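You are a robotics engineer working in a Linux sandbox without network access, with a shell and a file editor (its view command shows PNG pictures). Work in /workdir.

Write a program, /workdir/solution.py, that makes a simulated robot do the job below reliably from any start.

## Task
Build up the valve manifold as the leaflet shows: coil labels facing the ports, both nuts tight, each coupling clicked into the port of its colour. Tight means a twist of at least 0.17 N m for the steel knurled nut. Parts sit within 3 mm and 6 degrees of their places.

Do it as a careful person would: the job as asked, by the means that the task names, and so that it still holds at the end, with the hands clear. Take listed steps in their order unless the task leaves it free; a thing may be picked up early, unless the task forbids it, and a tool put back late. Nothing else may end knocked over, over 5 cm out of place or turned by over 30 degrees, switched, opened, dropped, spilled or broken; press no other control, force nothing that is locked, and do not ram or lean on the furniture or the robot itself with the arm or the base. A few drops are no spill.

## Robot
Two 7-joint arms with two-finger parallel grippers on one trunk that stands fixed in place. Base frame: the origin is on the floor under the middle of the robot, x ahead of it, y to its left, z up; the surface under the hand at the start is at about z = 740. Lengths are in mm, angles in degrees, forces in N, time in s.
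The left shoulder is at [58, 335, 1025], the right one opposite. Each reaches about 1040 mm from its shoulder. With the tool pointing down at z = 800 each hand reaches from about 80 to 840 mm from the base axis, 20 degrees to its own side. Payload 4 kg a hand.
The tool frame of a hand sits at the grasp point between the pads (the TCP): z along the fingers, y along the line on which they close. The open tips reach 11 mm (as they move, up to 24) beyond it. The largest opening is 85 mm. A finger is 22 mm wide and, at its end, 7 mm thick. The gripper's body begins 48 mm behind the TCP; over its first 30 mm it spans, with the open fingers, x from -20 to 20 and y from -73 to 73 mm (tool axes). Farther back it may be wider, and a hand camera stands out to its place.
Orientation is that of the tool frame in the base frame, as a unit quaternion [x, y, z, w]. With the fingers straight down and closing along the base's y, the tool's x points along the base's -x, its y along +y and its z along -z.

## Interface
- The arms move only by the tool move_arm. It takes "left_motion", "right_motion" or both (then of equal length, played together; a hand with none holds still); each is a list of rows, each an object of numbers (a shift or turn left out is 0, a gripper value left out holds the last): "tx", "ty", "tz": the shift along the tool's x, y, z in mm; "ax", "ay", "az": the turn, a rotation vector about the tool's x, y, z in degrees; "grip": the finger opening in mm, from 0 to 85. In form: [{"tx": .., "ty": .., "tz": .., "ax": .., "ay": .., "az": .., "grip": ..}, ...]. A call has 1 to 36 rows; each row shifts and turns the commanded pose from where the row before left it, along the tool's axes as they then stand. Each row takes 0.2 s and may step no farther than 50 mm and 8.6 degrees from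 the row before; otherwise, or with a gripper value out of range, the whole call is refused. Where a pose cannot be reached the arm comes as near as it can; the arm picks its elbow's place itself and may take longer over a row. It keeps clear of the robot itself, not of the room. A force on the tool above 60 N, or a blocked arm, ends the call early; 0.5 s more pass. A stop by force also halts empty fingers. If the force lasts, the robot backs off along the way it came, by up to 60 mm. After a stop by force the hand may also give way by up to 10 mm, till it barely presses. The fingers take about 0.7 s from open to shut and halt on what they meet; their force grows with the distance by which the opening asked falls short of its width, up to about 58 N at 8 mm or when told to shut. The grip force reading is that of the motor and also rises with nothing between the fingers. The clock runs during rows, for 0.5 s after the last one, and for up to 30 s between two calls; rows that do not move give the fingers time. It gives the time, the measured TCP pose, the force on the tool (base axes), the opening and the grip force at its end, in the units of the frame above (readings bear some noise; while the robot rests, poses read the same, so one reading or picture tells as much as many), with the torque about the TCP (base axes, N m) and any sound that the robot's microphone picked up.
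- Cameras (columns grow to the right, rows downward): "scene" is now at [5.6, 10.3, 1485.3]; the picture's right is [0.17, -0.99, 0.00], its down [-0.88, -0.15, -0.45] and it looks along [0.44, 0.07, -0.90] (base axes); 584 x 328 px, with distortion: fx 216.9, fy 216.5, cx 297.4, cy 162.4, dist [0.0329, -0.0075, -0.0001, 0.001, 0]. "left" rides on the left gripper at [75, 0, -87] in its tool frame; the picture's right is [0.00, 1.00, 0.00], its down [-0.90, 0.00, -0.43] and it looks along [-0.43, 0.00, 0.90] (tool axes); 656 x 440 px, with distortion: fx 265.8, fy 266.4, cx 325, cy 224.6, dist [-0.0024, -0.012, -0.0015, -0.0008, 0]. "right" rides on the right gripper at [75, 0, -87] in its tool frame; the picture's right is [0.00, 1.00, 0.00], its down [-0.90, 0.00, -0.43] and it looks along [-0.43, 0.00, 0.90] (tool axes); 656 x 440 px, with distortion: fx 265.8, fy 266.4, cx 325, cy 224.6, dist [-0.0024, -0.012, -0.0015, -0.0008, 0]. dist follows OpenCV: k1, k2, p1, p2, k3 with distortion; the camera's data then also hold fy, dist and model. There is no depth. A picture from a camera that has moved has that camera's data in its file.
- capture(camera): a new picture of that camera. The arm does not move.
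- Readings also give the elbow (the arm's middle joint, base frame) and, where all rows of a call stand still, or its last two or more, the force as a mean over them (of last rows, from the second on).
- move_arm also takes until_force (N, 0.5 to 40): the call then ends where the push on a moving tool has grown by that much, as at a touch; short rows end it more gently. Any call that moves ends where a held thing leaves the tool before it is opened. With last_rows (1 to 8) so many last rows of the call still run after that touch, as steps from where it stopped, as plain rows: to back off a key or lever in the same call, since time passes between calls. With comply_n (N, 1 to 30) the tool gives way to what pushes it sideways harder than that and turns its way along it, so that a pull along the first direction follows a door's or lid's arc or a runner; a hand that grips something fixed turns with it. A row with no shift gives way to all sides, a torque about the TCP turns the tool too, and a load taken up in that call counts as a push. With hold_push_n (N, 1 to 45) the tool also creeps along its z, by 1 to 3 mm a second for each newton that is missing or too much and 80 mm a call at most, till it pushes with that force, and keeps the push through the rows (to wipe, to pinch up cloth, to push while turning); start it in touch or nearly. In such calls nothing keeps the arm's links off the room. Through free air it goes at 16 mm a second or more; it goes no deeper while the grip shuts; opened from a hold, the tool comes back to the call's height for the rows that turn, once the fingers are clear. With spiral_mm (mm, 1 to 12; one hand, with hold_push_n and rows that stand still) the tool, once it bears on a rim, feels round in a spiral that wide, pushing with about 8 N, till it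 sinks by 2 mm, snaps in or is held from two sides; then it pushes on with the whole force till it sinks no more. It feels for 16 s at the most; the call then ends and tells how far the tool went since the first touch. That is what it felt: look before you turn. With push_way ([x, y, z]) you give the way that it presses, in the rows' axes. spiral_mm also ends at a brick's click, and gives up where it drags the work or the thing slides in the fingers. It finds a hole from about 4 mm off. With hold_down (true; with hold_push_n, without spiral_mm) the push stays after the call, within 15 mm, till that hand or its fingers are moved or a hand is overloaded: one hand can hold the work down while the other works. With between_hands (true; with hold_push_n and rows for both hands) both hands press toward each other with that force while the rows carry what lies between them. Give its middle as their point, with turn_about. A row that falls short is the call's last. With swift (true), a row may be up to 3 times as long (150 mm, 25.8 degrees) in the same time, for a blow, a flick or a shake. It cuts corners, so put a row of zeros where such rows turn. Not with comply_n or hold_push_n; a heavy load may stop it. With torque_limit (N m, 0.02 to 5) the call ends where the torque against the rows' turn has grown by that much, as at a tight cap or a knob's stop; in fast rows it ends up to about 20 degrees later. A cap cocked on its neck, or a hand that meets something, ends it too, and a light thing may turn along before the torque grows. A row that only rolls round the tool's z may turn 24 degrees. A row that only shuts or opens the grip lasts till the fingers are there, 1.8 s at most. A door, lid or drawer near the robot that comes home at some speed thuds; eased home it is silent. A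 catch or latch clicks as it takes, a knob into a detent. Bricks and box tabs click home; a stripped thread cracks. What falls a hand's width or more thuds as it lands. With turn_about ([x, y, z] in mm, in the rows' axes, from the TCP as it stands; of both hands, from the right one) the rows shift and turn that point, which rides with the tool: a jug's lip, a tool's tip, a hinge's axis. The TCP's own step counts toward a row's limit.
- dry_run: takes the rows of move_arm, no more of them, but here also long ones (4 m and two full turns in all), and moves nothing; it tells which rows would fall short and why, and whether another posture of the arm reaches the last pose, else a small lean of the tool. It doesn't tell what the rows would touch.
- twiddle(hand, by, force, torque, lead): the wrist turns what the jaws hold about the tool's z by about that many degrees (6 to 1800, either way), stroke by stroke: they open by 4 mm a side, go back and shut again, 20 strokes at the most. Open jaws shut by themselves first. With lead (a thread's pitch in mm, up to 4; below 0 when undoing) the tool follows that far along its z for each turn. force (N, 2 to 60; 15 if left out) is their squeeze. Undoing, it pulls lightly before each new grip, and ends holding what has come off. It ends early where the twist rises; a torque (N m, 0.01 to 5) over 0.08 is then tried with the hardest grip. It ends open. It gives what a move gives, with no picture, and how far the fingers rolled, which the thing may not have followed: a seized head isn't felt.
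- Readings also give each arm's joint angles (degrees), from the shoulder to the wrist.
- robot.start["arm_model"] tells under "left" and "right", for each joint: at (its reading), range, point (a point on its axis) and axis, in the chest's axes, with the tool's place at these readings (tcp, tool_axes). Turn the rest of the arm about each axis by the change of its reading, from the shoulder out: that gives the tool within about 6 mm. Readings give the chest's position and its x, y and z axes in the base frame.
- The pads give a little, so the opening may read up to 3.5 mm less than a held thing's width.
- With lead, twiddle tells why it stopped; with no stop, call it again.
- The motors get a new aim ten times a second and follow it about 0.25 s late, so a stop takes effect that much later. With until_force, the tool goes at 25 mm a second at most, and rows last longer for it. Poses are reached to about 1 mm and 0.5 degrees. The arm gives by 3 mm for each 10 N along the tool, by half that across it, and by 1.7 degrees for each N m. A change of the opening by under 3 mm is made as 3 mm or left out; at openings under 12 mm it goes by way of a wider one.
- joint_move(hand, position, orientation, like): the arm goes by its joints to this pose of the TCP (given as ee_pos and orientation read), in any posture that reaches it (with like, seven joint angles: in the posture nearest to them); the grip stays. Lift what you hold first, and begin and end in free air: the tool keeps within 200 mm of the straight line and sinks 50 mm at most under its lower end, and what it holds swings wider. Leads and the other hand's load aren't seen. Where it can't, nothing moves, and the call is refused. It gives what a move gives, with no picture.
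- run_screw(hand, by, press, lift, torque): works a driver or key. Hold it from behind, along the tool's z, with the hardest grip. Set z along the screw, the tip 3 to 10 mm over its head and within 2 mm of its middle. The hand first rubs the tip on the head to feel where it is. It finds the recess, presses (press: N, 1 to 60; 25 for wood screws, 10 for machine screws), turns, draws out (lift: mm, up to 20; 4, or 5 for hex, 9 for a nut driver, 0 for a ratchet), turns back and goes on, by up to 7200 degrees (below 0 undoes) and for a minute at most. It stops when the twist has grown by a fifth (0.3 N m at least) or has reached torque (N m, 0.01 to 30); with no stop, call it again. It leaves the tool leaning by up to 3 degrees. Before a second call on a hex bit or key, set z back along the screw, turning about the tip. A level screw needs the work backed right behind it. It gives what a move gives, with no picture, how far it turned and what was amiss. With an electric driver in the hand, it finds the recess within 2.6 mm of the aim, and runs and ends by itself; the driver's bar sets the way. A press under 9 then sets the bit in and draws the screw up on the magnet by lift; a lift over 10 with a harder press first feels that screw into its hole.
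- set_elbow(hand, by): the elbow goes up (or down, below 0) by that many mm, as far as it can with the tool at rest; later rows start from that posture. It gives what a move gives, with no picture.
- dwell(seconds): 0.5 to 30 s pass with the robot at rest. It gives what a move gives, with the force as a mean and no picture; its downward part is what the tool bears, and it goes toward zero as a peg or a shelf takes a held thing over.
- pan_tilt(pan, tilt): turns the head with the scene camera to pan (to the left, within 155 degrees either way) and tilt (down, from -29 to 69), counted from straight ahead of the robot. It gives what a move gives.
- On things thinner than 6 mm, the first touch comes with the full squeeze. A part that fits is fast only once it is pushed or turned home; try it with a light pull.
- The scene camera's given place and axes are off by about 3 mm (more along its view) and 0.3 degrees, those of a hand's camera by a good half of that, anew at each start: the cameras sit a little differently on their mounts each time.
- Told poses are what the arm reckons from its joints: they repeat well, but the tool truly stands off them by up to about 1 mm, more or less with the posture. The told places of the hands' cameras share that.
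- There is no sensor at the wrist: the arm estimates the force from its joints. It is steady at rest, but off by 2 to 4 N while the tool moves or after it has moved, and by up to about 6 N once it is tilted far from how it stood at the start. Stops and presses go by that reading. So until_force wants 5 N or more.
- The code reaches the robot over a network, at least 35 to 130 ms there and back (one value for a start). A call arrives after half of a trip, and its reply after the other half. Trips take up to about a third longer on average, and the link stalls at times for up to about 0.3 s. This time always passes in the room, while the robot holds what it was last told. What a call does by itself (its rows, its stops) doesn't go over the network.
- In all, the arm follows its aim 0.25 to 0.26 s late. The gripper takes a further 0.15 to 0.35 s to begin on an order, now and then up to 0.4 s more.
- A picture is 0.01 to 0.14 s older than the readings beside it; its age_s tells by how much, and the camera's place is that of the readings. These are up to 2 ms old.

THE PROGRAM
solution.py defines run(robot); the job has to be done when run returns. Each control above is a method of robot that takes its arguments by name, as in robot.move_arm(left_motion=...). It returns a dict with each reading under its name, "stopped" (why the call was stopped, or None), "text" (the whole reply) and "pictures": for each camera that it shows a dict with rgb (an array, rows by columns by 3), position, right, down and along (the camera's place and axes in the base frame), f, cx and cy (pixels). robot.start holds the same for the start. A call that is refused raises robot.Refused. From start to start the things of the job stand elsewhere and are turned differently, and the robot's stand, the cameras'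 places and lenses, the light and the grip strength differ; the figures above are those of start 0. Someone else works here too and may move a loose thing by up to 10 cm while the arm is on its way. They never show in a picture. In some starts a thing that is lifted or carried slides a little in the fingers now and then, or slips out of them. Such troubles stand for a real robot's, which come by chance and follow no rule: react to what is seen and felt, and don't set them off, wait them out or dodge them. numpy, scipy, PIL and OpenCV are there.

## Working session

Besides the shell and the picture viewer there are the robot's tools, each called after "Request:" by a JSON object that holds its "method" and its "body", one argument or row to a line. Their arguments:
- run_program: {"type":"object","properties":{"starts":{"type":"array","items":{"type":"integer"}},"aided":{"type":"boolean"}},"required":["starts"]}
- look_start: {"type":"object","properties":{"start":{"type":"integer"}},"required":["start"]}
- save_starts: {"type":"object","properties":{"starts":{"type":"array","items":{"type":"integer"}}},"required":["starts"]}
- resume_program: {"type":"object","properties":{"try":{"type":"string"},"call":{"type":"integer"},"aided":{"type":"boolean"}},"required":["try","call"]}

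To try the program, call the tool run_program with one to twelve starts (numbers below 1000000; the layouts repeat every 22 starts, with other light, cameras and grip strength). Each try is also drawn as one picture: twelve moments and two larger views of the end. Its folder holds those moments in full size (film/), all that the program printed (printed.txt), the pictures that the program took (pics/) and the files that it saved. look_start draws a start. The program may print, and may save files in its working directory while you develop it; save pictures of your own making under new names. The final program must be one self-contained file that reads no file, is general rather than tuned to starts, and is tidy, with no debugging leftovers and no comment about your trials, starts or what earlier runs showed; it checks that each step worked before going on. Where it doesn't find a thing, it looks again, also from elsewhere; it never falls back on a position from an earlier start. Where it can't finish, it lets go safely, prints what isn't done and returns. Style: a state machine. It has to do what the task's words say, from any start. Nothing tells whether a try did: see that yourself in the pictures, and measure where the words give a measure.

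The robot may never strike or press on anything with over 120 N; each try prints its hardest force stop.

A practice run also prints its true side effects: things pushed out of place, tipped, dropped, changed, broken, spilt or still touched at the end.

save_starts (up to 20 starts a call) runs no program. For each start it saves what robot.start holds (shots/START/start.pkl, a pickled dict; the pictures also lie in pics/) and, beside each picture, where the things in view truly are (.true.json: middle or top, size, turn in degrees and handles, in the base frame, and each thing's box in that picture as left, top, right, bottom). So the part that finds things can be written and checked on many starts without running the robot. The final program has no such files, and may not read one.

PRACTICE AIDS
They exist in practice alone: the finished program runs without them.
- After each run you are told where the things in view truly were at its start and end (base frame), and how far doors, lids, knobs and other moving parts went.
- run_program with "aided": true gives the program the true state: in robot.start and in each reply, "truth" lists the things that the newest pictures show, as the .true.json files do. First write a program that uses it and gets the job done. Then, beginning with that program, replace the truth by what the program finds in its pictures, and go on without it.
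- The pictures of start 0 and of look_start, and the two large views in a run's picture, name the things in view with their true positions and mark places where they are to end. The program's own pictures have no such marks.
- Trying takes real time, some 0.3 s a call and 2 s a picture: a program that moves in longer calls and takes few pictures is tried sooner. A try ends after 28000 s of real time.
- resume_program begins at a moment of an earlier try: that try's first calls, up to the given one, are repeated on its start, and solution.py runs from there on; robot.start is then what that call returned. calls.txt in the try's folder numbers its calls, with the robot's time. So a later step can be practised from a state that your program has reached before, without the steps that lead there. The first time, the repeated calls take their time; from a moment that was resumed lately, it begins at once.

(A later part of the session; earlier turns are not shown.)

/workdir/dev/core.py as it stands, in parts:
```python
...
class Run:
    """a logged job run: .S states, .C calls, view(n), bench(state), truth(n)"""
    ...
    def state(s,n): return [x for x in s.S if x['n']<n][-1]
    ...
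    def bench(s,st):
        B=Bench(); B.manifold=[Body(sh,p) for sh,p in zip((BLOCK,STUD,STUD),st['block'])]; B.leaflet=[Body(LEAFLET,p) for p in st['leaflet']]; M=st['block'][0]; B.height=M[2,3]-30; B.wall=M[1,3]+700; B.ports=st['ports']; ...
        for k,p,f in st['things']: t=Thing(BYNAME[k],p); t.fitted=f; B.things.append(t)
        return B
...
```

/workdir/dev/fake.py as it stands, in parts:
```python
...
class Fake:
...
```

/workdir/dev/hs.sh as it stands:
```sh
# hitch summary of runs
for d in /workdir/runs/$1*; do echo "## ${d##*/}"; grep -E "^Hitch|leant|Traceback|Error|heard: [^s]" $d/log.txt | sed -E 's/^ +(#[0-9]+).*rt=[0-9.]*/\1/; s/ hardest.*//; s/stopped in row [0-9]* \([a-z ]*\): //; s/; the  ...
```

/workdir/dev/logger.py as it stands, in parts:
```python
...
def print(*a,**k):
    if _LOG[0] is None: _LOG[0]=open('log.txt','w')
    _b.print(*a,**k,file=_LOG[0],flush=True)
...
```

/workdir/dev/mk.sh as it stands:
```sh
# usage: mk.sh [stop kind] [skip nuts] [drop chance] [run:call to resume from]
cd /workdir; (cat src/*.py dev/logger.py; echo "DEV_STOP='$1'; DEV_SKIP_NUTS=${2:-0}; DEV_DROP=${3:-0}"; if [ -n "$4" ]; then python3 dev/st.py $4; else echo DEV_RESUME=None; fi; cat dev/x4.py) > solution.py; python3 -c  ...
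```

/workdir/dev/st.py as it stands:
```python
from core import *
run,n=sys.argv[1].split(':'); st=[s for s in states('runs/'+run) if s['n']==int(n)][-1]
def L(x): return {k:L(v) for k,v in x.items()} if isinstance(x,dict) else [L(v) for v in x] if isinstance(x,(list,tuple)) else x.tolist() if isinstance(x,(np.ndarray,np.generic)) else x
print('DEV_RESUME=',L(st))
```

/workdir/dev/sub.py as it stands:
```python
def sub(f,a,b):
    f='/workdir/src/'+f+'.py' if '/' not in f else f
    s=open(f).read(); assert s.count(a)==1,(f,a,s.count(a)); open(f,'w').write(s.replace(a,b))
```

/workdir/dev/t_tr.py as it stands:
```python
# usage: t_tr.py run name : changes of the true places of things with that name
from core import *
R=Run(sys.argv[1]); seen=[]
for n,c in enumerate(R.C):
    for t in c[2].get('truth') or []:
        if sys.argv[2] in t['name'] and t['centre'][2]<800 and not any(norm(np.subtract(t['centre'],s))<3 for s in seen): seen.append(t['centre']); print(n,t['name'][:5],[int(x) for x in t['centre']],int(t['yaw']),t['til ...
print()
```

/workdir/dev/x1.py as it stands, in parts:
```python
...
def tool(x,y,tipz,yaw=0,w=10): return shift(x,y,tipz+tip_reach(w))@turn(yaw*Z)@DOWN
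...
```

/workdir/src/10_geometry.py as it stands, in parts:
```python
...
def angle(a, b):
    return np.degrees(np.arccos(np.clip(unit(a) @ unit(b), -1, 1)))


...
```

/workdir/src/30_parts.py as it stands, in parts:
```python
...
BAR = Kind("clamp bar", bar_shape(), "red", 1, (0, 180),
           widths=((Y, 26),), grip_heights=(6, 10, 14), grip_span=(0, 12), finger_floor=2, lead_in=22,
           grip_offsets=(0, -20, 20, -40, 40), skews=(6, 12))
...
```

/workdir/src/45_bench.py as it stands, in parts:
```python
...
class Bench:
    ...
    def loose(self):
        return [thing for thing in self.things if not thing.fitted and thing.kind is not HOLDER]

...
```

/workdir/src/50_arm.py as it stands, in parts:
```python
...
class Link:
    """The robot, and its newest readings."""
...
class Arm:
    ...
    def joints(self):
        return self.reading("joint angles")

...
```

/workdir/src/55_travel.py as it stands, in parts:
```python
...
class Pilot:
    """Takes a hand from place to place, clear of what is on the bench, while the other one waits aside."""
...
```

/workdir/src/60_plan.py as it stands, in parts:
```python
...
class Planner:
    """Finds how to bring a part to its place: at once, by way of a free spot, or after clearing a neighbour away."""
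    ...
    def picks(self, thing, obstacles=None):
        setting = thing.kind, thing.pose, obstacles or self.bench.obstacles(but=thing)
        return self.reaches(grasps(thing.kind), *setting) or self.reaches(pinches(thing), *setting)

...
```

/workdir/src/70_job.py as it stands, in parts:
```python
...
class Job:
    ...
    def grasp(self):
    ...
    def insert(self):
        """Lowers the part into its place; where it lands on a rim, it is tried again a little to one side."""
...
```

```bash
cd /workdir; grep -B4 -A1 "== grasp fit clamp" runs/022_start219/log.txt runs/021_start207/log.txt -h | grep -E "^ *#.*p=|pinp" | sed -E 's/ T=.* o=/ o=/; s/ j=.*//' | cut -c1-120 | sed -n '4,6p;10,12p'; grep -h "SKEW" runs/02[12]*/log.txt runs/01[679]*/log.txt | cut -c1-130 | sort -k3 | head -12; grep -A4 "^def tip_reach" src/20_gripper.py; cat > /tmp/t.py <<'E'
import sys; sys.path.insert(0,'dev')
from core import *
exec(open('dev/fake.py').read())
R=Run('022_start219'); st=R.state(283); B=R.bench(st); BAR.skews=(4,6,8,10,12); BAR.grip_offsets=(0,-20,20,-40,40,-60,60)
L=Link(Fake(21)); arms=[Arm(L,'left'),Arm(L,'right')]; Pi=Pilot(arms,B); P=Planner(arms,B)
t=[t for t in B.loose() if t.kind is BAR][0]
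for r in P.picks(t)[:12]: print(r.arm.name[0],round(r.cost,1),round(angle(r.tool[:3,2],-Z)),r.grasp.hold[0,3].round(),r.joints[3].round(),end=' | ')
E
python3 /tmp/t.py
```

```text
   #338 t=594.7  r {6,until_force: 12.0} p=[831.0,-260.9,770.1] yaw=80.6 tilt=12.3 F=[-2.4,1.3,0.5] o=35.6 g=0.0
 pinpoint clamp bar[838.1,-242.1,746.7]/0:0.82 moved [0.0,0.1,0.2]
   #340 t=596.0  r {1} p=[830.9,-260.9,769.9] yaw=80.6 tilt=12.2 F=[-2.3,1.4,0.6] o=26.8 g=45.8
   #242 t=420.3  l {6,until_force: 12.0} p=[823.3,65.3,769.7] yaw=-218.9 tilt=29.9 F=[-0.8,-0.8,1.7] o=46.3 g=0.0
 pinpoint clamp bar[844.0,47.6,748.0]/0:0.81 moved [-0.2,-0.0,0.2]
   #244 t=422.3  l {1} p=[823.2,65.4,769.8] yaw=-218.9 tilt=29.9 F=[-0.2,-0.6,0.6] o=26.0 g=53.4
 plan 1s clamp bar[690.8,-192.5,746.3]/0:0.91 home=False SKEW right w27 lean 6/6 cost 3.9,3.6 to [422.5,-35.0,769.7]
 plan 0s clamp bar[825.2,-240.3,746.2]/0:0.85 home=False SKEW right w28 lean 12/12 cost 5.7,3.9 to [508.0,-27.6,769.2]
 plan 1s clamp bar[826.1,-241.1,747.0]:0.89 home=False SKEW right lean 12/12 cost 6.5,3.9 to [467.8,-42.6,770.0]
 plan 0s clamp bar[838.1,-242.4,746.2]/0:0.88 home=False SKEW right w28 lean 12/12 cost 6.3,4.6 to [457.2,-4.9,769.2]
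 plan 1s coil[776.3,-440.7,758.1]/0:0.91 home=False SKEW right w37 lean 8/8 cost 3.3,3.4 to [357.3,1.6,780.5]
def tip_reach(opening):
    """How far the finger tips stand beyond the TCP; their links swing them forward as they shut."""
    return 10.6 + np.sqrt(57.5 ** 2 - (opening / 2 - 5.5) ** 2) - 44.0


r 5.9 12 0.0 30.0 | r 6.2 12 0.0 30.0 | r 6.9 12 -20.0 26.0 | r 7.1 12 -20.0 26.0 | r 8.3 10 -20.0 27.0 | r 8.5 10 -40.0 30.0 | r 8.5 10 -20.0 27.0 | r 8.6 10 0.0 23.0 | r 8.8 10 -40.0 30.0 | r 8.8 10 0.0 23.0 | r 8.8 12 -20.0 34.0 | r 9.1 12 -20.0 34.0 | 
```

```bash
cd /workdir && cat > /tmp/e10.py <<'E'
import sys,re; sys.path.insert(0,'/workdir/dev')
from sub import sub
sub('60_plan','''    """A grasp from above, with the hand leaning along the line on which the fingers close."""
''','''    """A grasp from above, with the hand leaning along the line on which the fingers close.

    On a flat part the lower finger skims the bench, or the upper one would find no hold."""
''')
sub('60_plan','''    height = max(top / 2, 1 + slant * ((grasp.width + grasp.play) / 2 + 7))''','''    height = max(top / 2 - 2, slant * ((grasp.width + grasp.play) / 2 + 7) - 1)''')
sub('30_parts','skews=(6, 12))','skews=(6, 9, 12))')
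E
python3 /tmp/e10.py; bash dev/mk.sh none 1 0.2
```

```text
(no output)
```

Request:
{"method": "run_program", "body": {
  "starts": [219,215,131,153,133,136,139,142],
  "aided": true
}}

```text
start 219: the program ran to its end; ended at 1300 s after 623 calls; force stops 0; side effects: none; picture: runs/023_start219/film.png
truly, at the start (base frame, mm): valve plunger middle [623.0, -278.0, 758.0], turned -87.0 degrees; brass core tube middle [731.0, 120.0, 765.0], turned 153.0 degrees; black solenoid coil middle [531.0, -50.0, 758.0], turned 161.0 degrees; valve plunger middle [551.0, 11.0, 758.0], turned 120.0 degrees; brass core tube middle [454.0, 58.0, 765.0], turned 143.0 degrees; black solenoid coil middle [549.0, -262.0, 758.0], turned 100.0 degrees; valve plunger middle [661.0, 166.0, 758.0], turned 55.0 degrees; brass core tube middle [536.0, -133.0, 765.0], turned -5.0 degrees; black solenoid coil middle [744.0, -545.0, 758.0], turned -171.0 degrees; red clamp bar middle [826.0, -240.0, 746.0], turned -99.0 degrees; blue outlet coupling middle [735.0, -53.0, 748.0], turned 113.0 degrees; red outlet coupling middle [602.0, -112.0, 748.0], turned -119.0 degrees; green outlet coupling middle [791.0, -11.0, 748.0], turned -41.0 degrees; steel knurled nut middle [614.0, -512.0, 748.0], turned 6.0 degrees; steel knurled nut middle [763.0, -226.0, 748.0], turned 120.0 degrees; valve parts holder middle [655.0, 45.0, 749.0], turned -90.0 degrees
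truly, at the end (base frame, mm): brass core tube middle [731.0, 120.0, 765.0], turned 153.0 degrees; black solenoid coil middle [531.0, -50.0, 758.0], turned 161.0 degrees; brass core tube middle [454.0, 58.0, 765.0], turned 143.0 degrees; black solenoid coil middle [549.0, -262.0, 758.0], turned 100.0 degrees; brass core tube middle [536.0, -133.0, 765.0], turned -5.0 degrees; black solenoid coil middle [744.0, -545.0, 758.0], turned -171.0 degrees; red clamp bar middle [826.0, -240.0, 746.0], turned -99.0 degrees; blue outlet coupling middle [735.0, -53.0, 748.0], turned 113.0 degrees; red outlet coupling middle [602.0, -112.0, 748.0], turned -119.0 degrees; green outlet coupling middle [791.0, -11.0, 748.0], turned -41.0 degrees; steel knurled nut middle [614.0, -512.0, 748.0], turned 6.0 degrees; steel knurled nut middle [543.0, 60.0, 748.0], turned 150.0 degrees
tasks left 21 hitches 11

start 215: the program ran to its end; ended at 1098 s after 599 calls; force stops 0; side effects: none; picture: runs/023_start215/film.png
truly, at the start (base frame, mm): valve plunger middle [666.0, 28.0, 758.0], turned -59.0 degrees; brass core tube middle [654.0, 101.0, 765.0], turned 3.0 degrees; black solenoid coil middle [458.0, -127.0, 758.0], turned 12.0 degrees; valve plunger middle [500.0, 140.0, 758.0], turned -87.0 degrees; brass core tube middle [488.0, -251.0, 765.0], turned 145.0 degrees; black solenoid coil middle [617.0, -519.0, 758.0], turned 2.0 degrees; valve plunger middle [411.0, -144.0, 758.0], turned 165.0 degrees; brass core tube middle [777.0, 14.0, 765.0], turned 178.0 degrees; black solenoid coil middle [731.0, -420.0, 758.0], turned 24.0 degrees; red clamp bar middle [464.0, -431.0, 746.0], turned -152.0 degrees; blue outlet coupling middle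 [689.0, -42.0, 748.0], turned 29.0 degrees; red outlet coupling middle [432.0, -51.0, 748.0], turned -157.0 degrees; green outlet coupling middle [640.0, 166.0, 748.0], turned -68.0 degrees; steel knurled nut middle [705.0, -241.0, 748.0], turned -2.0 degrees; steel knurled nut middle [734.0, -305.0, 748.0], turned 90.0 degrees; valve parts holder middle [555.0, 45.0, 749.0], turned -90.0 degrees
truly, at the end (base frame, mm): black solenoid coil middle [624.0, -156.0, 788.0], turned -90.0 degrees; brass core tube middle [617.0, -156.0, 790.0], turned 160.0 degrees; black solenoid coil middle [624.0, -210.0, 788.0], turned -90.0 degrees; brass core tube middle [617.0, -210.0, 790.0], turned 149.0 degrees; black solenoid coil middle [623.0, -264.0, 788.0], turned -90.0 degrees; red clamp bar middle [616.0, -210.0, 812.0], turned -90.0 degrees; blue outlet coupling middle [573.0, -156.0, 781.0], turned -45.0 degrees; red outlet coupling middle [573.0, -210.0, 781.0], turned -180.0 degrees; green outlet coupling middle [573.0, -264.0, 781.0], turned -179.0 degrees; steel knurled nut middle [617.0, -308.0, 832.0], turned -33.0 degrees; steel knurled nut middle [617.0, -112.0, 832.0], turned 75.0 degrees; valve parts holder middle [555.0, 45.0, 749.0], turned -90.0 degrees
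tasks left 0 hitches 3

start 131: the program ran to its end; ended at 1868 s after 1114 calls; force stops 0; side effects: wv coil2 on the floor; picture: runs/023_start131/film.png
truly, at the start (base frame, mm): valve plunger middle [623.0, -278.0, 758.0], turned -87.0 degrees; brass core tube middle [731.0, 120.0, 765.0], turned 153.0 degrees; black solenoid coil middle [531.0, -50.0, 758.0], turned 161.0 degrees; valve plunger middle [551.0, 11.0, 758.0], turned 120.0 degrees; brass core tube middle [454.0, 58.0, 765.0], turned 143.0 degrees; black solenoid coil middle [549.0, -262.0, 758.0], turned 100.0 degrees; valve plunger middle [661.0, 166.0, 758.0], turned 55.0 degrees; brass core tube middle [536.0, -133.0, 765.0], turned -5.0 degrees; black solenoid coil middle [744.0, -546.0, 758.0], turned -171.0 degrees; red clamp bar middle [825.0, -240.0, 746.0], turned -99.0 degrees; blue outlet coupling middle [735.0, -53.0, 748.0], turned 113.0 degrees; red outlet coupling middle [602.0, -112.0, 748.0], turned -119.0 degrees; green outlet coupling middle [791.0, -11.0, 748.0], turned -41.0 degrees; steel knurled nut middle [614.0, -512.0, 748.0], turned 6.0 degrees; steel knurled nut middle [763.0, -226.0, 748.0], turned 120.0 degrees; valve parts holder middle [655.0, 45.0, 749.0], turned -90.0 degrees
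truly, at the end (base frame, mm): brass core tube middle [717.0, -265.0, 790.0], turned 8.0 degrees; black solenoid coil middle [723.0, -210.0, 788.0], turned -90.0 degrees; black solenoid coil middle [723.0, -156.0, 788.0], turned -90.0 degrees; red clamp bar middle [825.0, -240.0, 746.0], turned -99.0 degrees; blue outlet coupling middle [735.0, -53.0, 748.0], turned 113.0 degrees; red outlet coupling middle [602.0, -112.0, 748.0], turned -119.0 degrees; green outlet coupling middle [791.0, -11.0, 748.0], turned -41.0 degrees; steel knurled nut middle [614.0, -512.0, 748.0], turned 6.0 degrees; steel knurled nut middle [573.0, 89.0, 748.0], turned 151.0 degrees
tasks left 15 hitches 12

start 153: the program ran to its end; ended at 1826 s after 1048 calls; force stops 0; side effects: none; picture: runs/023_start153/film.png
truly, at the start (base frame, mm): valve plunger middle [623.0, -278.0, 758.0], turned -87.0 degrees; brass core tube middle [731.0, 120.0, 765.0], turned 153.0 degrees; black solenoid coil middle [531.0, -50.0, 758.0], turned 161.0 degrees; valve plunger middle [551.0, 11.0, 758.0], turned 120.0 degrees; brass core tube middle [454.0, 58.0, 765.0], turned 143.0 degrees; black solenoid coil middle [549.0, -262.0, 758.0], turned 100.0 degrees; valve plunger middle [661.0, 166.0, 758.0], turned 55.0 degrees; brass core tube middle [536.0, -133.0, 765.0], turned -5.0 degrees; black solenoid coil middle [744.0, -546.0, 758.0], turned -171.0 degrees; red clamp bar middle [825.0, -240.0, 746.0], turned -99.0 degrees; blue outlet coupling middle [735.0, -53.0, 748.0], turned 113.0 degrees; red outlet coupling middle [602.0, -112.0, 748.0], turned -119.0 degrees; green outlet coupling middle [791.0, -11.0, 748.0], turned -41.0 degrees; steel knurled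 nut middle [614.0, -512.0, 748.0], turned 6.0 degrees; steel knurled nut middle [763.0, -226.0, 748.0], turned 120.0 degrees; valve parts holder middle [655.0, 45.0, 749.0], turned -90.0 degrees
truly, at the end (base frame, mm): black solenoid coil middle [723.0, -211.0, 788.0], turned -90.0 degrees; brass core tube middle [717.0, -156.0, 790.0], turned 97.0 degrees; black solenoid coil middle [723.0, -263.0, 788.0], turned -93.0 degrees; brass core tube middle [717.0, -211.0, 790.0], turned -20.0 degrees; black solenoid coil middle [724.0, -156.0, 788.0], turned -90.0 degrees; red clamp bar middle [717.0, -210.0, 812.0], turned -90.0 degrees; blue outlet coupling middle [673.0, -156.0, 781.0], turned -101.0 degrees; red outlet coupling middle [673.0, -210.0, 781.0], turned 103.0 degrees; green outlet coupling middle [673.0, -264.0, 781.0], turned 179.0 degrees; steel knurled nut middle [717.0, -308.0, 832.0], turned 75.0 degrees; steel knurled nut middle [717.0, -112.0, 832.0], turned 120.0 degrees
tasks left 0 hitches 8

start 133: the program ran to its end; ended at 1953 s after 1227 calls; force stops 0; side effects: none; picture: runs/023_start133/film.png
truly, at the start (base frame, mm): valve plunger middle [739.0, 188.0, 758.0], turned -39.0 degrees; brass core tube middle [678.0, 122.0, 765.0], turned 19.0 degrees; black solenoid coil middle [681.0, -342.0, 758.0], turned 12.0 degrees; valve plunger middle [627.0, 180.0, 758.0], turned 164.0 degrees; brass core tube middle [439.0, -85.0, 765.0], turned -50.0 degrees; black solenoid coil middle [754.0, -127.0, 758.0], turned 137.0 degrees; valve plunger middle [456.0, -140.0, 758.0], turned -70.0 degrees; brass core tube middle [500.0, -138.0, 765.0], turned 81.0 degrees; black solenoid coil middle [583.0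, -298.0, 758.0], turned 32.0 degrees; red clamp bar middle [672.0, -18.0, 746.0], turned 82.0 degrees; blue outlet coupling middle [373.0, 105.0, 748.0], turned -112.0 degrees; red outlet coupling middle [454.0, -212.0, 748.0], turned 5.0 degrees; green outlet coupling middle [531.0, -16.0, 748.0], turned -115.0 degrees; steel knurled nut middle [755.0, 29.0, 748.0], turned 171.0 degrees; steel knurled nut middle [646.0, -455.0, 748.0], turned 73.0 degrees; valve parts holder middle [555.0, 145.0, 749.0], turned -90.0 degrees
truly, at the end (base frame, mm): black solenoid coil middle [624.0, -56.0, 788.0], turned -90.0 degrees; black solenoid coil middle [624.0, -165.0, 788.0], turned -90.0 degrees; black solenoid coil middle [623.0, -110.0, 788.0], turned -90.0 degrees; red clamp bar middle [617.0, -111.0, 812.0], turned 90.0 degrees; blue outlet coupling middle [373.0, 105.0, 748.0], turned -112.0 degrees; red outlet coupling middle [454.0, -212.0, 748.0], turned 5.0 degrees; green outlet coupling middle [531.0, -16.0, 748.0], turned -115.0 degrees; steel knurled nut middle [617.0, -12.0, 832.0], turned -177.0 degrees; steel knurled nut middle [349.0, -916.0, 752.0], turned 96.0 degrees; valve parts holder middle [555.0, 145.0, 749.0], turned -90.0 degrees
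tasks left 11 hitches 14

start 136: the program ran to its end; ended at 1023 s after 617 calls; force stops 0; side effects: none; picture: runs/023_start136/film.png
truly, at the start (base frame, mm): valve plunger middle [399.0, 75.0, 758.0], turned -153.0 degrees; brass core tube middle [664.0, -59.0, 765.0], turned 48.0 degrees; black solenoid coil middle [657.0, -387.0, 758.0], turned 118.0 degrees; valve plunger middle [676.0, -264.0, 758.0], turned -19.0 degrees; brass core tube middle [473.0, -162.0, 765.0], turned 158.0 degrees; black solenoid coil middle [777.0, -440.0, 758.0], turned -15.0 degrees; valve plunger middle [525.0, 160.0, 758.0], turned 131.0 degrees; brass core tube middle [623.0, 199.0, 765.0], turned -32.0 degrees; black solenoid coil middle [413.0, -288.0, 758.0], turned 13.0 degrees; red clamp bar middle [710.0, -230.0, 746.0], turned -90.0 degrees; blue outlet coupling middle [479.0, -277.0, 748.0], turned -62.0 degrees; red outlet coupling middle [519.0, -137.0, 748.0], turned 69.0 degrees; green outlet coupling middle [419.0, -101.0, 748.0], turned -180.0 degrees; steel knurled nut middle [655.0, -508.0, 748.0], turned 158.0 degrees; steel knurled nut middle [724.0, -370.0, 748.0], turned 79.0 degrees; valve parts holder middle [555.0, 45.0, 749.0], turned -90.0 degrees
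truly, at the end (base frame, mm): brass core tube middle [617.0, -210.0, 790.0], turned 49.0 degrees; black solenoid coil middle [623.0, -156.0, 788.0], turned -90.0 degrees; black solenoid coil middle [623.0, -264.0, 788.0], turned -90.0 degrees; brass core tube middle [617.0, -264.0, 790.0], turned -106.0 degrees; black solenoid coil middle [623.0, -210.0, 788.0], turned -90.0 degrees; red clamp bar middle [616.0, -210.0, 812.0], turned -90.0 degrees; blue outlet coupling middle [573.0, -156.0, 781.0], turned 180.0 degrees; red outlet coupling middle [573.0, -210.0, 781.0], turned 102.0 degrees; green outlet coupling middle [573.0, -264.0, 781.0], turned 166.0 degrees; steel knurled nut middle [617.0, -112.0, 832.0], turned -170.0 degrees; steel knurled nut middle [617.0, -308.0, 832.0], turned 94.0 degrees; valve parts holder middle [555.0, 45.0, 749.0], turned -90.0 degrees
tasks left 0 hitches 3

start 139: the program ran to its end; ended at 1198 s after 705 calls; force stops 0; side effects: none; picture: runs/023_start139/film.png
truly, at the start (base frame, mm): valve plunger middle [512.0, 35.0, 758.0], turned -49.0 degrees; brass core tube middle [761.0, 38.0, 765.0], turned -21.0 degrees; black solenoid coil middle [568.0, -419.0, 758.0], turned -88.0 degrees; valve plunger middle [823.0, 96.0, 758.0], turned 111.0 degrees; brass core tube middle [412.0, -121.0, 765.0], turned 149.0 degrees; black solenoid coil middle [512.0, -224.0, 758.0], turned -98.0 degrees; valve plunger middle [482.0, -143.0, 758.0], turned 86.0 degrees; brass core tube middle [578.0, 193.0, 765.0], turned 70.0 degrees; black solenoid coil middle [688.0, -543.0, 758.0], turned 72.0 degrees; red clamp bar middle [736.0, -228.0, 746.0], turned 88.0 degrees; blue outlet coupling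 middle [693.0, 31.0, 748.0], turned -112.0 degrees; red outlet coupling middle [685.0, -36.0, 748.0], turned 50.0 degrees; green outlet coupling middle [514.0, -64.0, 748.0], turned -139.0 degrees; steel knurled nut middle [598.0, -369.0, 748.0], turned -160.0 degrees; steel knurled nut middle [690.0, -462.0, 748.0], turned -58.0 degrees; valve parts holder middle [605.0, 45.0, 749.0], turned -90.0 degrees
truly, at the end (base frame, mm): brass core tube middle [667.0, -210.0, 790.0], turned -21.0 degrees; black solenoid coil middle [674.0, -156.0, 788.0], turned -90.0 degrees; brass core tube middle [667.0, -156.0, 790.0], turned 133.0 degrees; black solenoid coil middle [673.0, -210.0, 788.0], turned -90.0 degrees; brass core tube middle [667.0, -264.0, 790.0], turned 11.0 degrees; black solenoid coil middle [673.0, -264.0, 788.0], turned -90.0 degrees; red clamp bar middle [667.0, -209.0, 812.0], turned 90.0 degrees; blue outlet coupling middle [623.0, -156.0, 781.0], turned -121.0 degrees; red outlet coupling middle [624.0, -210.0, 781.0], turned -101.0 degrees; green outlet coupling middle [624.0, -264.0, 781.0], turned 179.0 degrees; steel knurled nut middle [667.0, -308.0, 832.0], turned -143.0 degrees; steel knurled nut middle [667.0, -112.0, 832.0], turned -14.0 degrees; valve parts holder middle [605.0, 45.0, 749.0], turned -90.0 degrees
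tasks left 0 hitches 4

start 142: the program ran to its end; ended at 1636 s after 849 calls; force stops 0; side effects: none; picture: runs/023_start142/film.png
truly, at the start (base frame, mm): valve plunger middle [757.0, 50.0, 758.0], turned -167.0 degrees; brass core tube middle [469.0, -23.0, 765.0], turned 28.0 degrees; black solenoid coil middle [411.0, -185.0, 758.0], turned 99.0 degrees; valve plunger middle [763.0, -50.0, 758.0], turned -72.0 degrees; brass core tube middle [463.0, -249.0, 765.0], turned -167.0 degrees; black solenoid coil middle [397.0, -251.0, 758.0], turned 53.0 degrees; brass core tube middle [480.0, -152.0, 765.0], turned -28.0 degrees; black solenoid coil middle [508.0, -365.0, 758.0], turned -15.0 degrees; red clamp bar middle [721.0, -299.0, 746.0], turned -84.0 degrees; blue outlet coupling middle [721.0, -51.0, 748.0], turned 96.0 degrees; red outlet coupling middle [672.0, -252.0, 748.0], turned -88.0 degrees; green outlet coupling middle [531.0, -185.0, 748.0], turned -116.0 degrees; steel knurled nut middle [594.0, -384.0, 748.0], turned 69.0 degrees; steel knurled nut middle [424.0, -431.0, 748.0], turned -100.0 degrees; valve parts holder middle [555.0, 45.0, 749.0], turned -90.0 degrees
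truly, at the end (base frame, mm): brass core tube middle [617.0, -210.0, 790.0], turned 13.0 degrees; black solenoid coil middle [623.0, -210.0, 788.0], turned -89.0 degrees; brass core tube middle [617.0, -264.0, 790.0], turned 177.0 degrees; black solenoid coil middle [624.0, -264.0, 788.0], turned -90.0 degrees; brass core tube middle [617.0, -156.0, 790.0], turned -29.0 degrees; black solenoid coil middle [623.0, -157.0, 788.0], turned -93.0 degrees; red clamp bar middle [617.0, -210.0, 812.0], turned -90.0 degrees; blue outlet coupling middle [573.0, -156.0, 781.0], turned -58.0 degrees; red outlet coupling middle [573.0, -210.0, 781.0], turned 169.0 degrees; green outlet coupling middle [573.0, -264.0, 781.0], turned -169.0 degrees; steel knurled nut middle [617.0, -112.0, 832.0], turned 81.0 degrees; steel knurled nut middle [617.0, -308.0, 832.0], turned -115.0 degrees; valve parts holder middle [555.0, 45.0, 749.0], turned -90.0 degrees
tasks left 0 hitches 7
```

```bash
cd /workdir; ls; ls runs | tail -12; bash dev/hs.sh 023
```

```text
dev
pics
runs
shots
solution.py
solution_clean_021.py
src
src_bak_016
src_bak_017
src_bak_020
src_bak_021
start0
view
022_start220
022_start221
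022_start222
022_start226
023_start131
023_start133
023_start136
023_start139
023_start142
023_start153
023_start215
023_start219
## 023_start131
      1 Hitch: DEV DROP coil[731.7,-415.6,856.7]
      1 Hitch: the right hand was stopped: the held thing left the tool
      1 Hitch: the nut is not where it was
      2 Hitch: the right hand was stopped: the held thing left the tool
      1 #611 heard: thud stopped (left hand): the held thing left the tool
      1 Hitch: the left hand was stopped: stopped (left hand): the held thing left the tool
      1 #612 heard: thud, thud, thud
      6 Hitch: no coil is found within reach
## 023_start133
      1 Hitch: DEV DROP core tube[438.9,-84.0,848.0]
      1 Hitch: DEV DROP core tube[616.0,-115.3,874.4]
      1 Hitch: the nut does not sit in its place
     11 Hitch: no nut is found within reach
## 023_start136
      1 Hitch: the plunger is not where it was
      1 #398 heard: thud
      1 Hitch: DEV DROP red coupling[514.4,-149.0,866.6]
      1 #487 heard: thud
      1 Hitch: DEV DROP red coupling[379.3,-137.2,926.9]
## 023_start139
      1 Hitch: DEV DROP clamp bar[431.3,80.5,847.0]
      1 Hitch: DEV DROP red coupling[537.3,-129.9,852.9]
      1 #579 heard: thud
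      1 Hitch: DEV DROP blue coupling[663.0,50.0,968.5]
      1 Hitch: DEV DROP blue coupling[635.2,166.9,825.6]
## 023_start142
      1 Hitch: DEV DROP plunger[678.2,-153.6,848.4]
      1 Hitch: DEV DROP plunger[727.7,-74.4,846.2]
      1 Hitch: the left hand was stopped: the held thing left the tool
      1 #356 heard: thud
      1 Hitch: DEV DROP coil[624.3,-156.3,896.7]
      1 Hitch: joint_move was refused: it found no way there; nothing moved
      1 Hitch: DEV DROP blue coupling[378.5,92.4,827.2]
      1 Hitch: the blue coupling does not sit in its place
## 023_start153
      1 Hitch: DEV DROP coil[716.4,-210.8,895.2]
      1 Hitch: the coil does not sit in its place
      1 Hitch: DEV DROP coil[680.2,-264.0,891.3]
      1 Hitch: DEV DROP coil[515.9,-13.7,842.9]
      1 Hitch: DEV DROP nut[620.2,-474.2,835.4]
      1 Hitch: DEV DROP nut[595.1,-500.7,847.3]
      1 Hitch: DEV DROP nut[443.6,-93.3,826.5]
      1 Hitch: joint_move was refused: it found no way there; nothing moved
## 023_start215
      1 #138 heard: thud
      1 Hitch: DEV DROP core tube[618.6,-179.8,911.1]
      1 Hitch: DEV DROP core tube[476.5,-78.9,858.2]
      1 Hitch: DEV DROP core tube[388.8,9.4,826.6]
## 023_start219
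      2 Hitch: the fingers missed the plunger
      2 Hitch: no plunger is found within reach
      1 Hitch: the fingers missed the plunger
      3 Hitch: no plunger is found within reach
      1 Hitch: the fingers missed the plunger
      1 Hitch: no plunger is found within reach
      1 Hitch: the fingers missed the plunger
```

```bash
cd /workdir; grep -n "Hitch\|Not done" runs/023_start219/log.txt | head -20; cat dev/after.sh; python3 dev/t_tr.py 023_start219 plunger | head -30
```

```text
175:Hitch: the fingers missed the plunger
254:Hitch: the fingers missed the plunger
347:Hitch: no plunger is found within reach
390:Hitch: no plunger is found within reach
485:Hitch: the fingers missed the plunger
527:Hitch: no plunger is found within reach
583:Hitch: no plunger is found within reach
656:Hitch: no plunger is found within reach
722:Hitch: the fingers missed the plunger
766:Hitch: no plunger is found within reach
844:Hitch: the fingers missed the plunger
852:Not done: fit plunger
853:Not done: fit core tube
854:Not done: fit core tube
855:Not done: fit core tube
856:Not done: fit coil
857:Not done: fit coil
858:Not done: fit coil
859:Not done: fit clamp bar
860:Not done: fit nut
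# usage: after.sh run pattern n [nth]: the summary lines after the nth match
awk -v p="$2" -v k=${4:-1} '$0~p{c++} c>=k' /workdir/runs/$1/log.txt | grep -E "^Hitch|^ (seek|plan|orient|SITS|pinp)|heard|review gone: [a-z]" | sed -E 's/^ +(#[0-9]+).*rt=[0-9.]*/\1/; s/\| ok.*//; s/([0-9][0-9])\.[0-9]/\1/g; s/ coupling//g; s/\| last [^:]*:[0-9.]*/|/' | cut -c1-150 | head -$3
0 valve [623, -278, 758] -87 0; 0 valve [551, 11, 758] 120 0; 0 valve [661, 166, 758] 55 0; 79 valve [717, -156, 798] -12 0; 80 valve [717, -156, 793] -12 0; 81 valve [717, -156, 774] -12 0; 96 valve [716, -210, 798] 90 0; 97 valve [716, -210, 794] 90 0; 98 valve [717, -210, 774] 90 1; 
```

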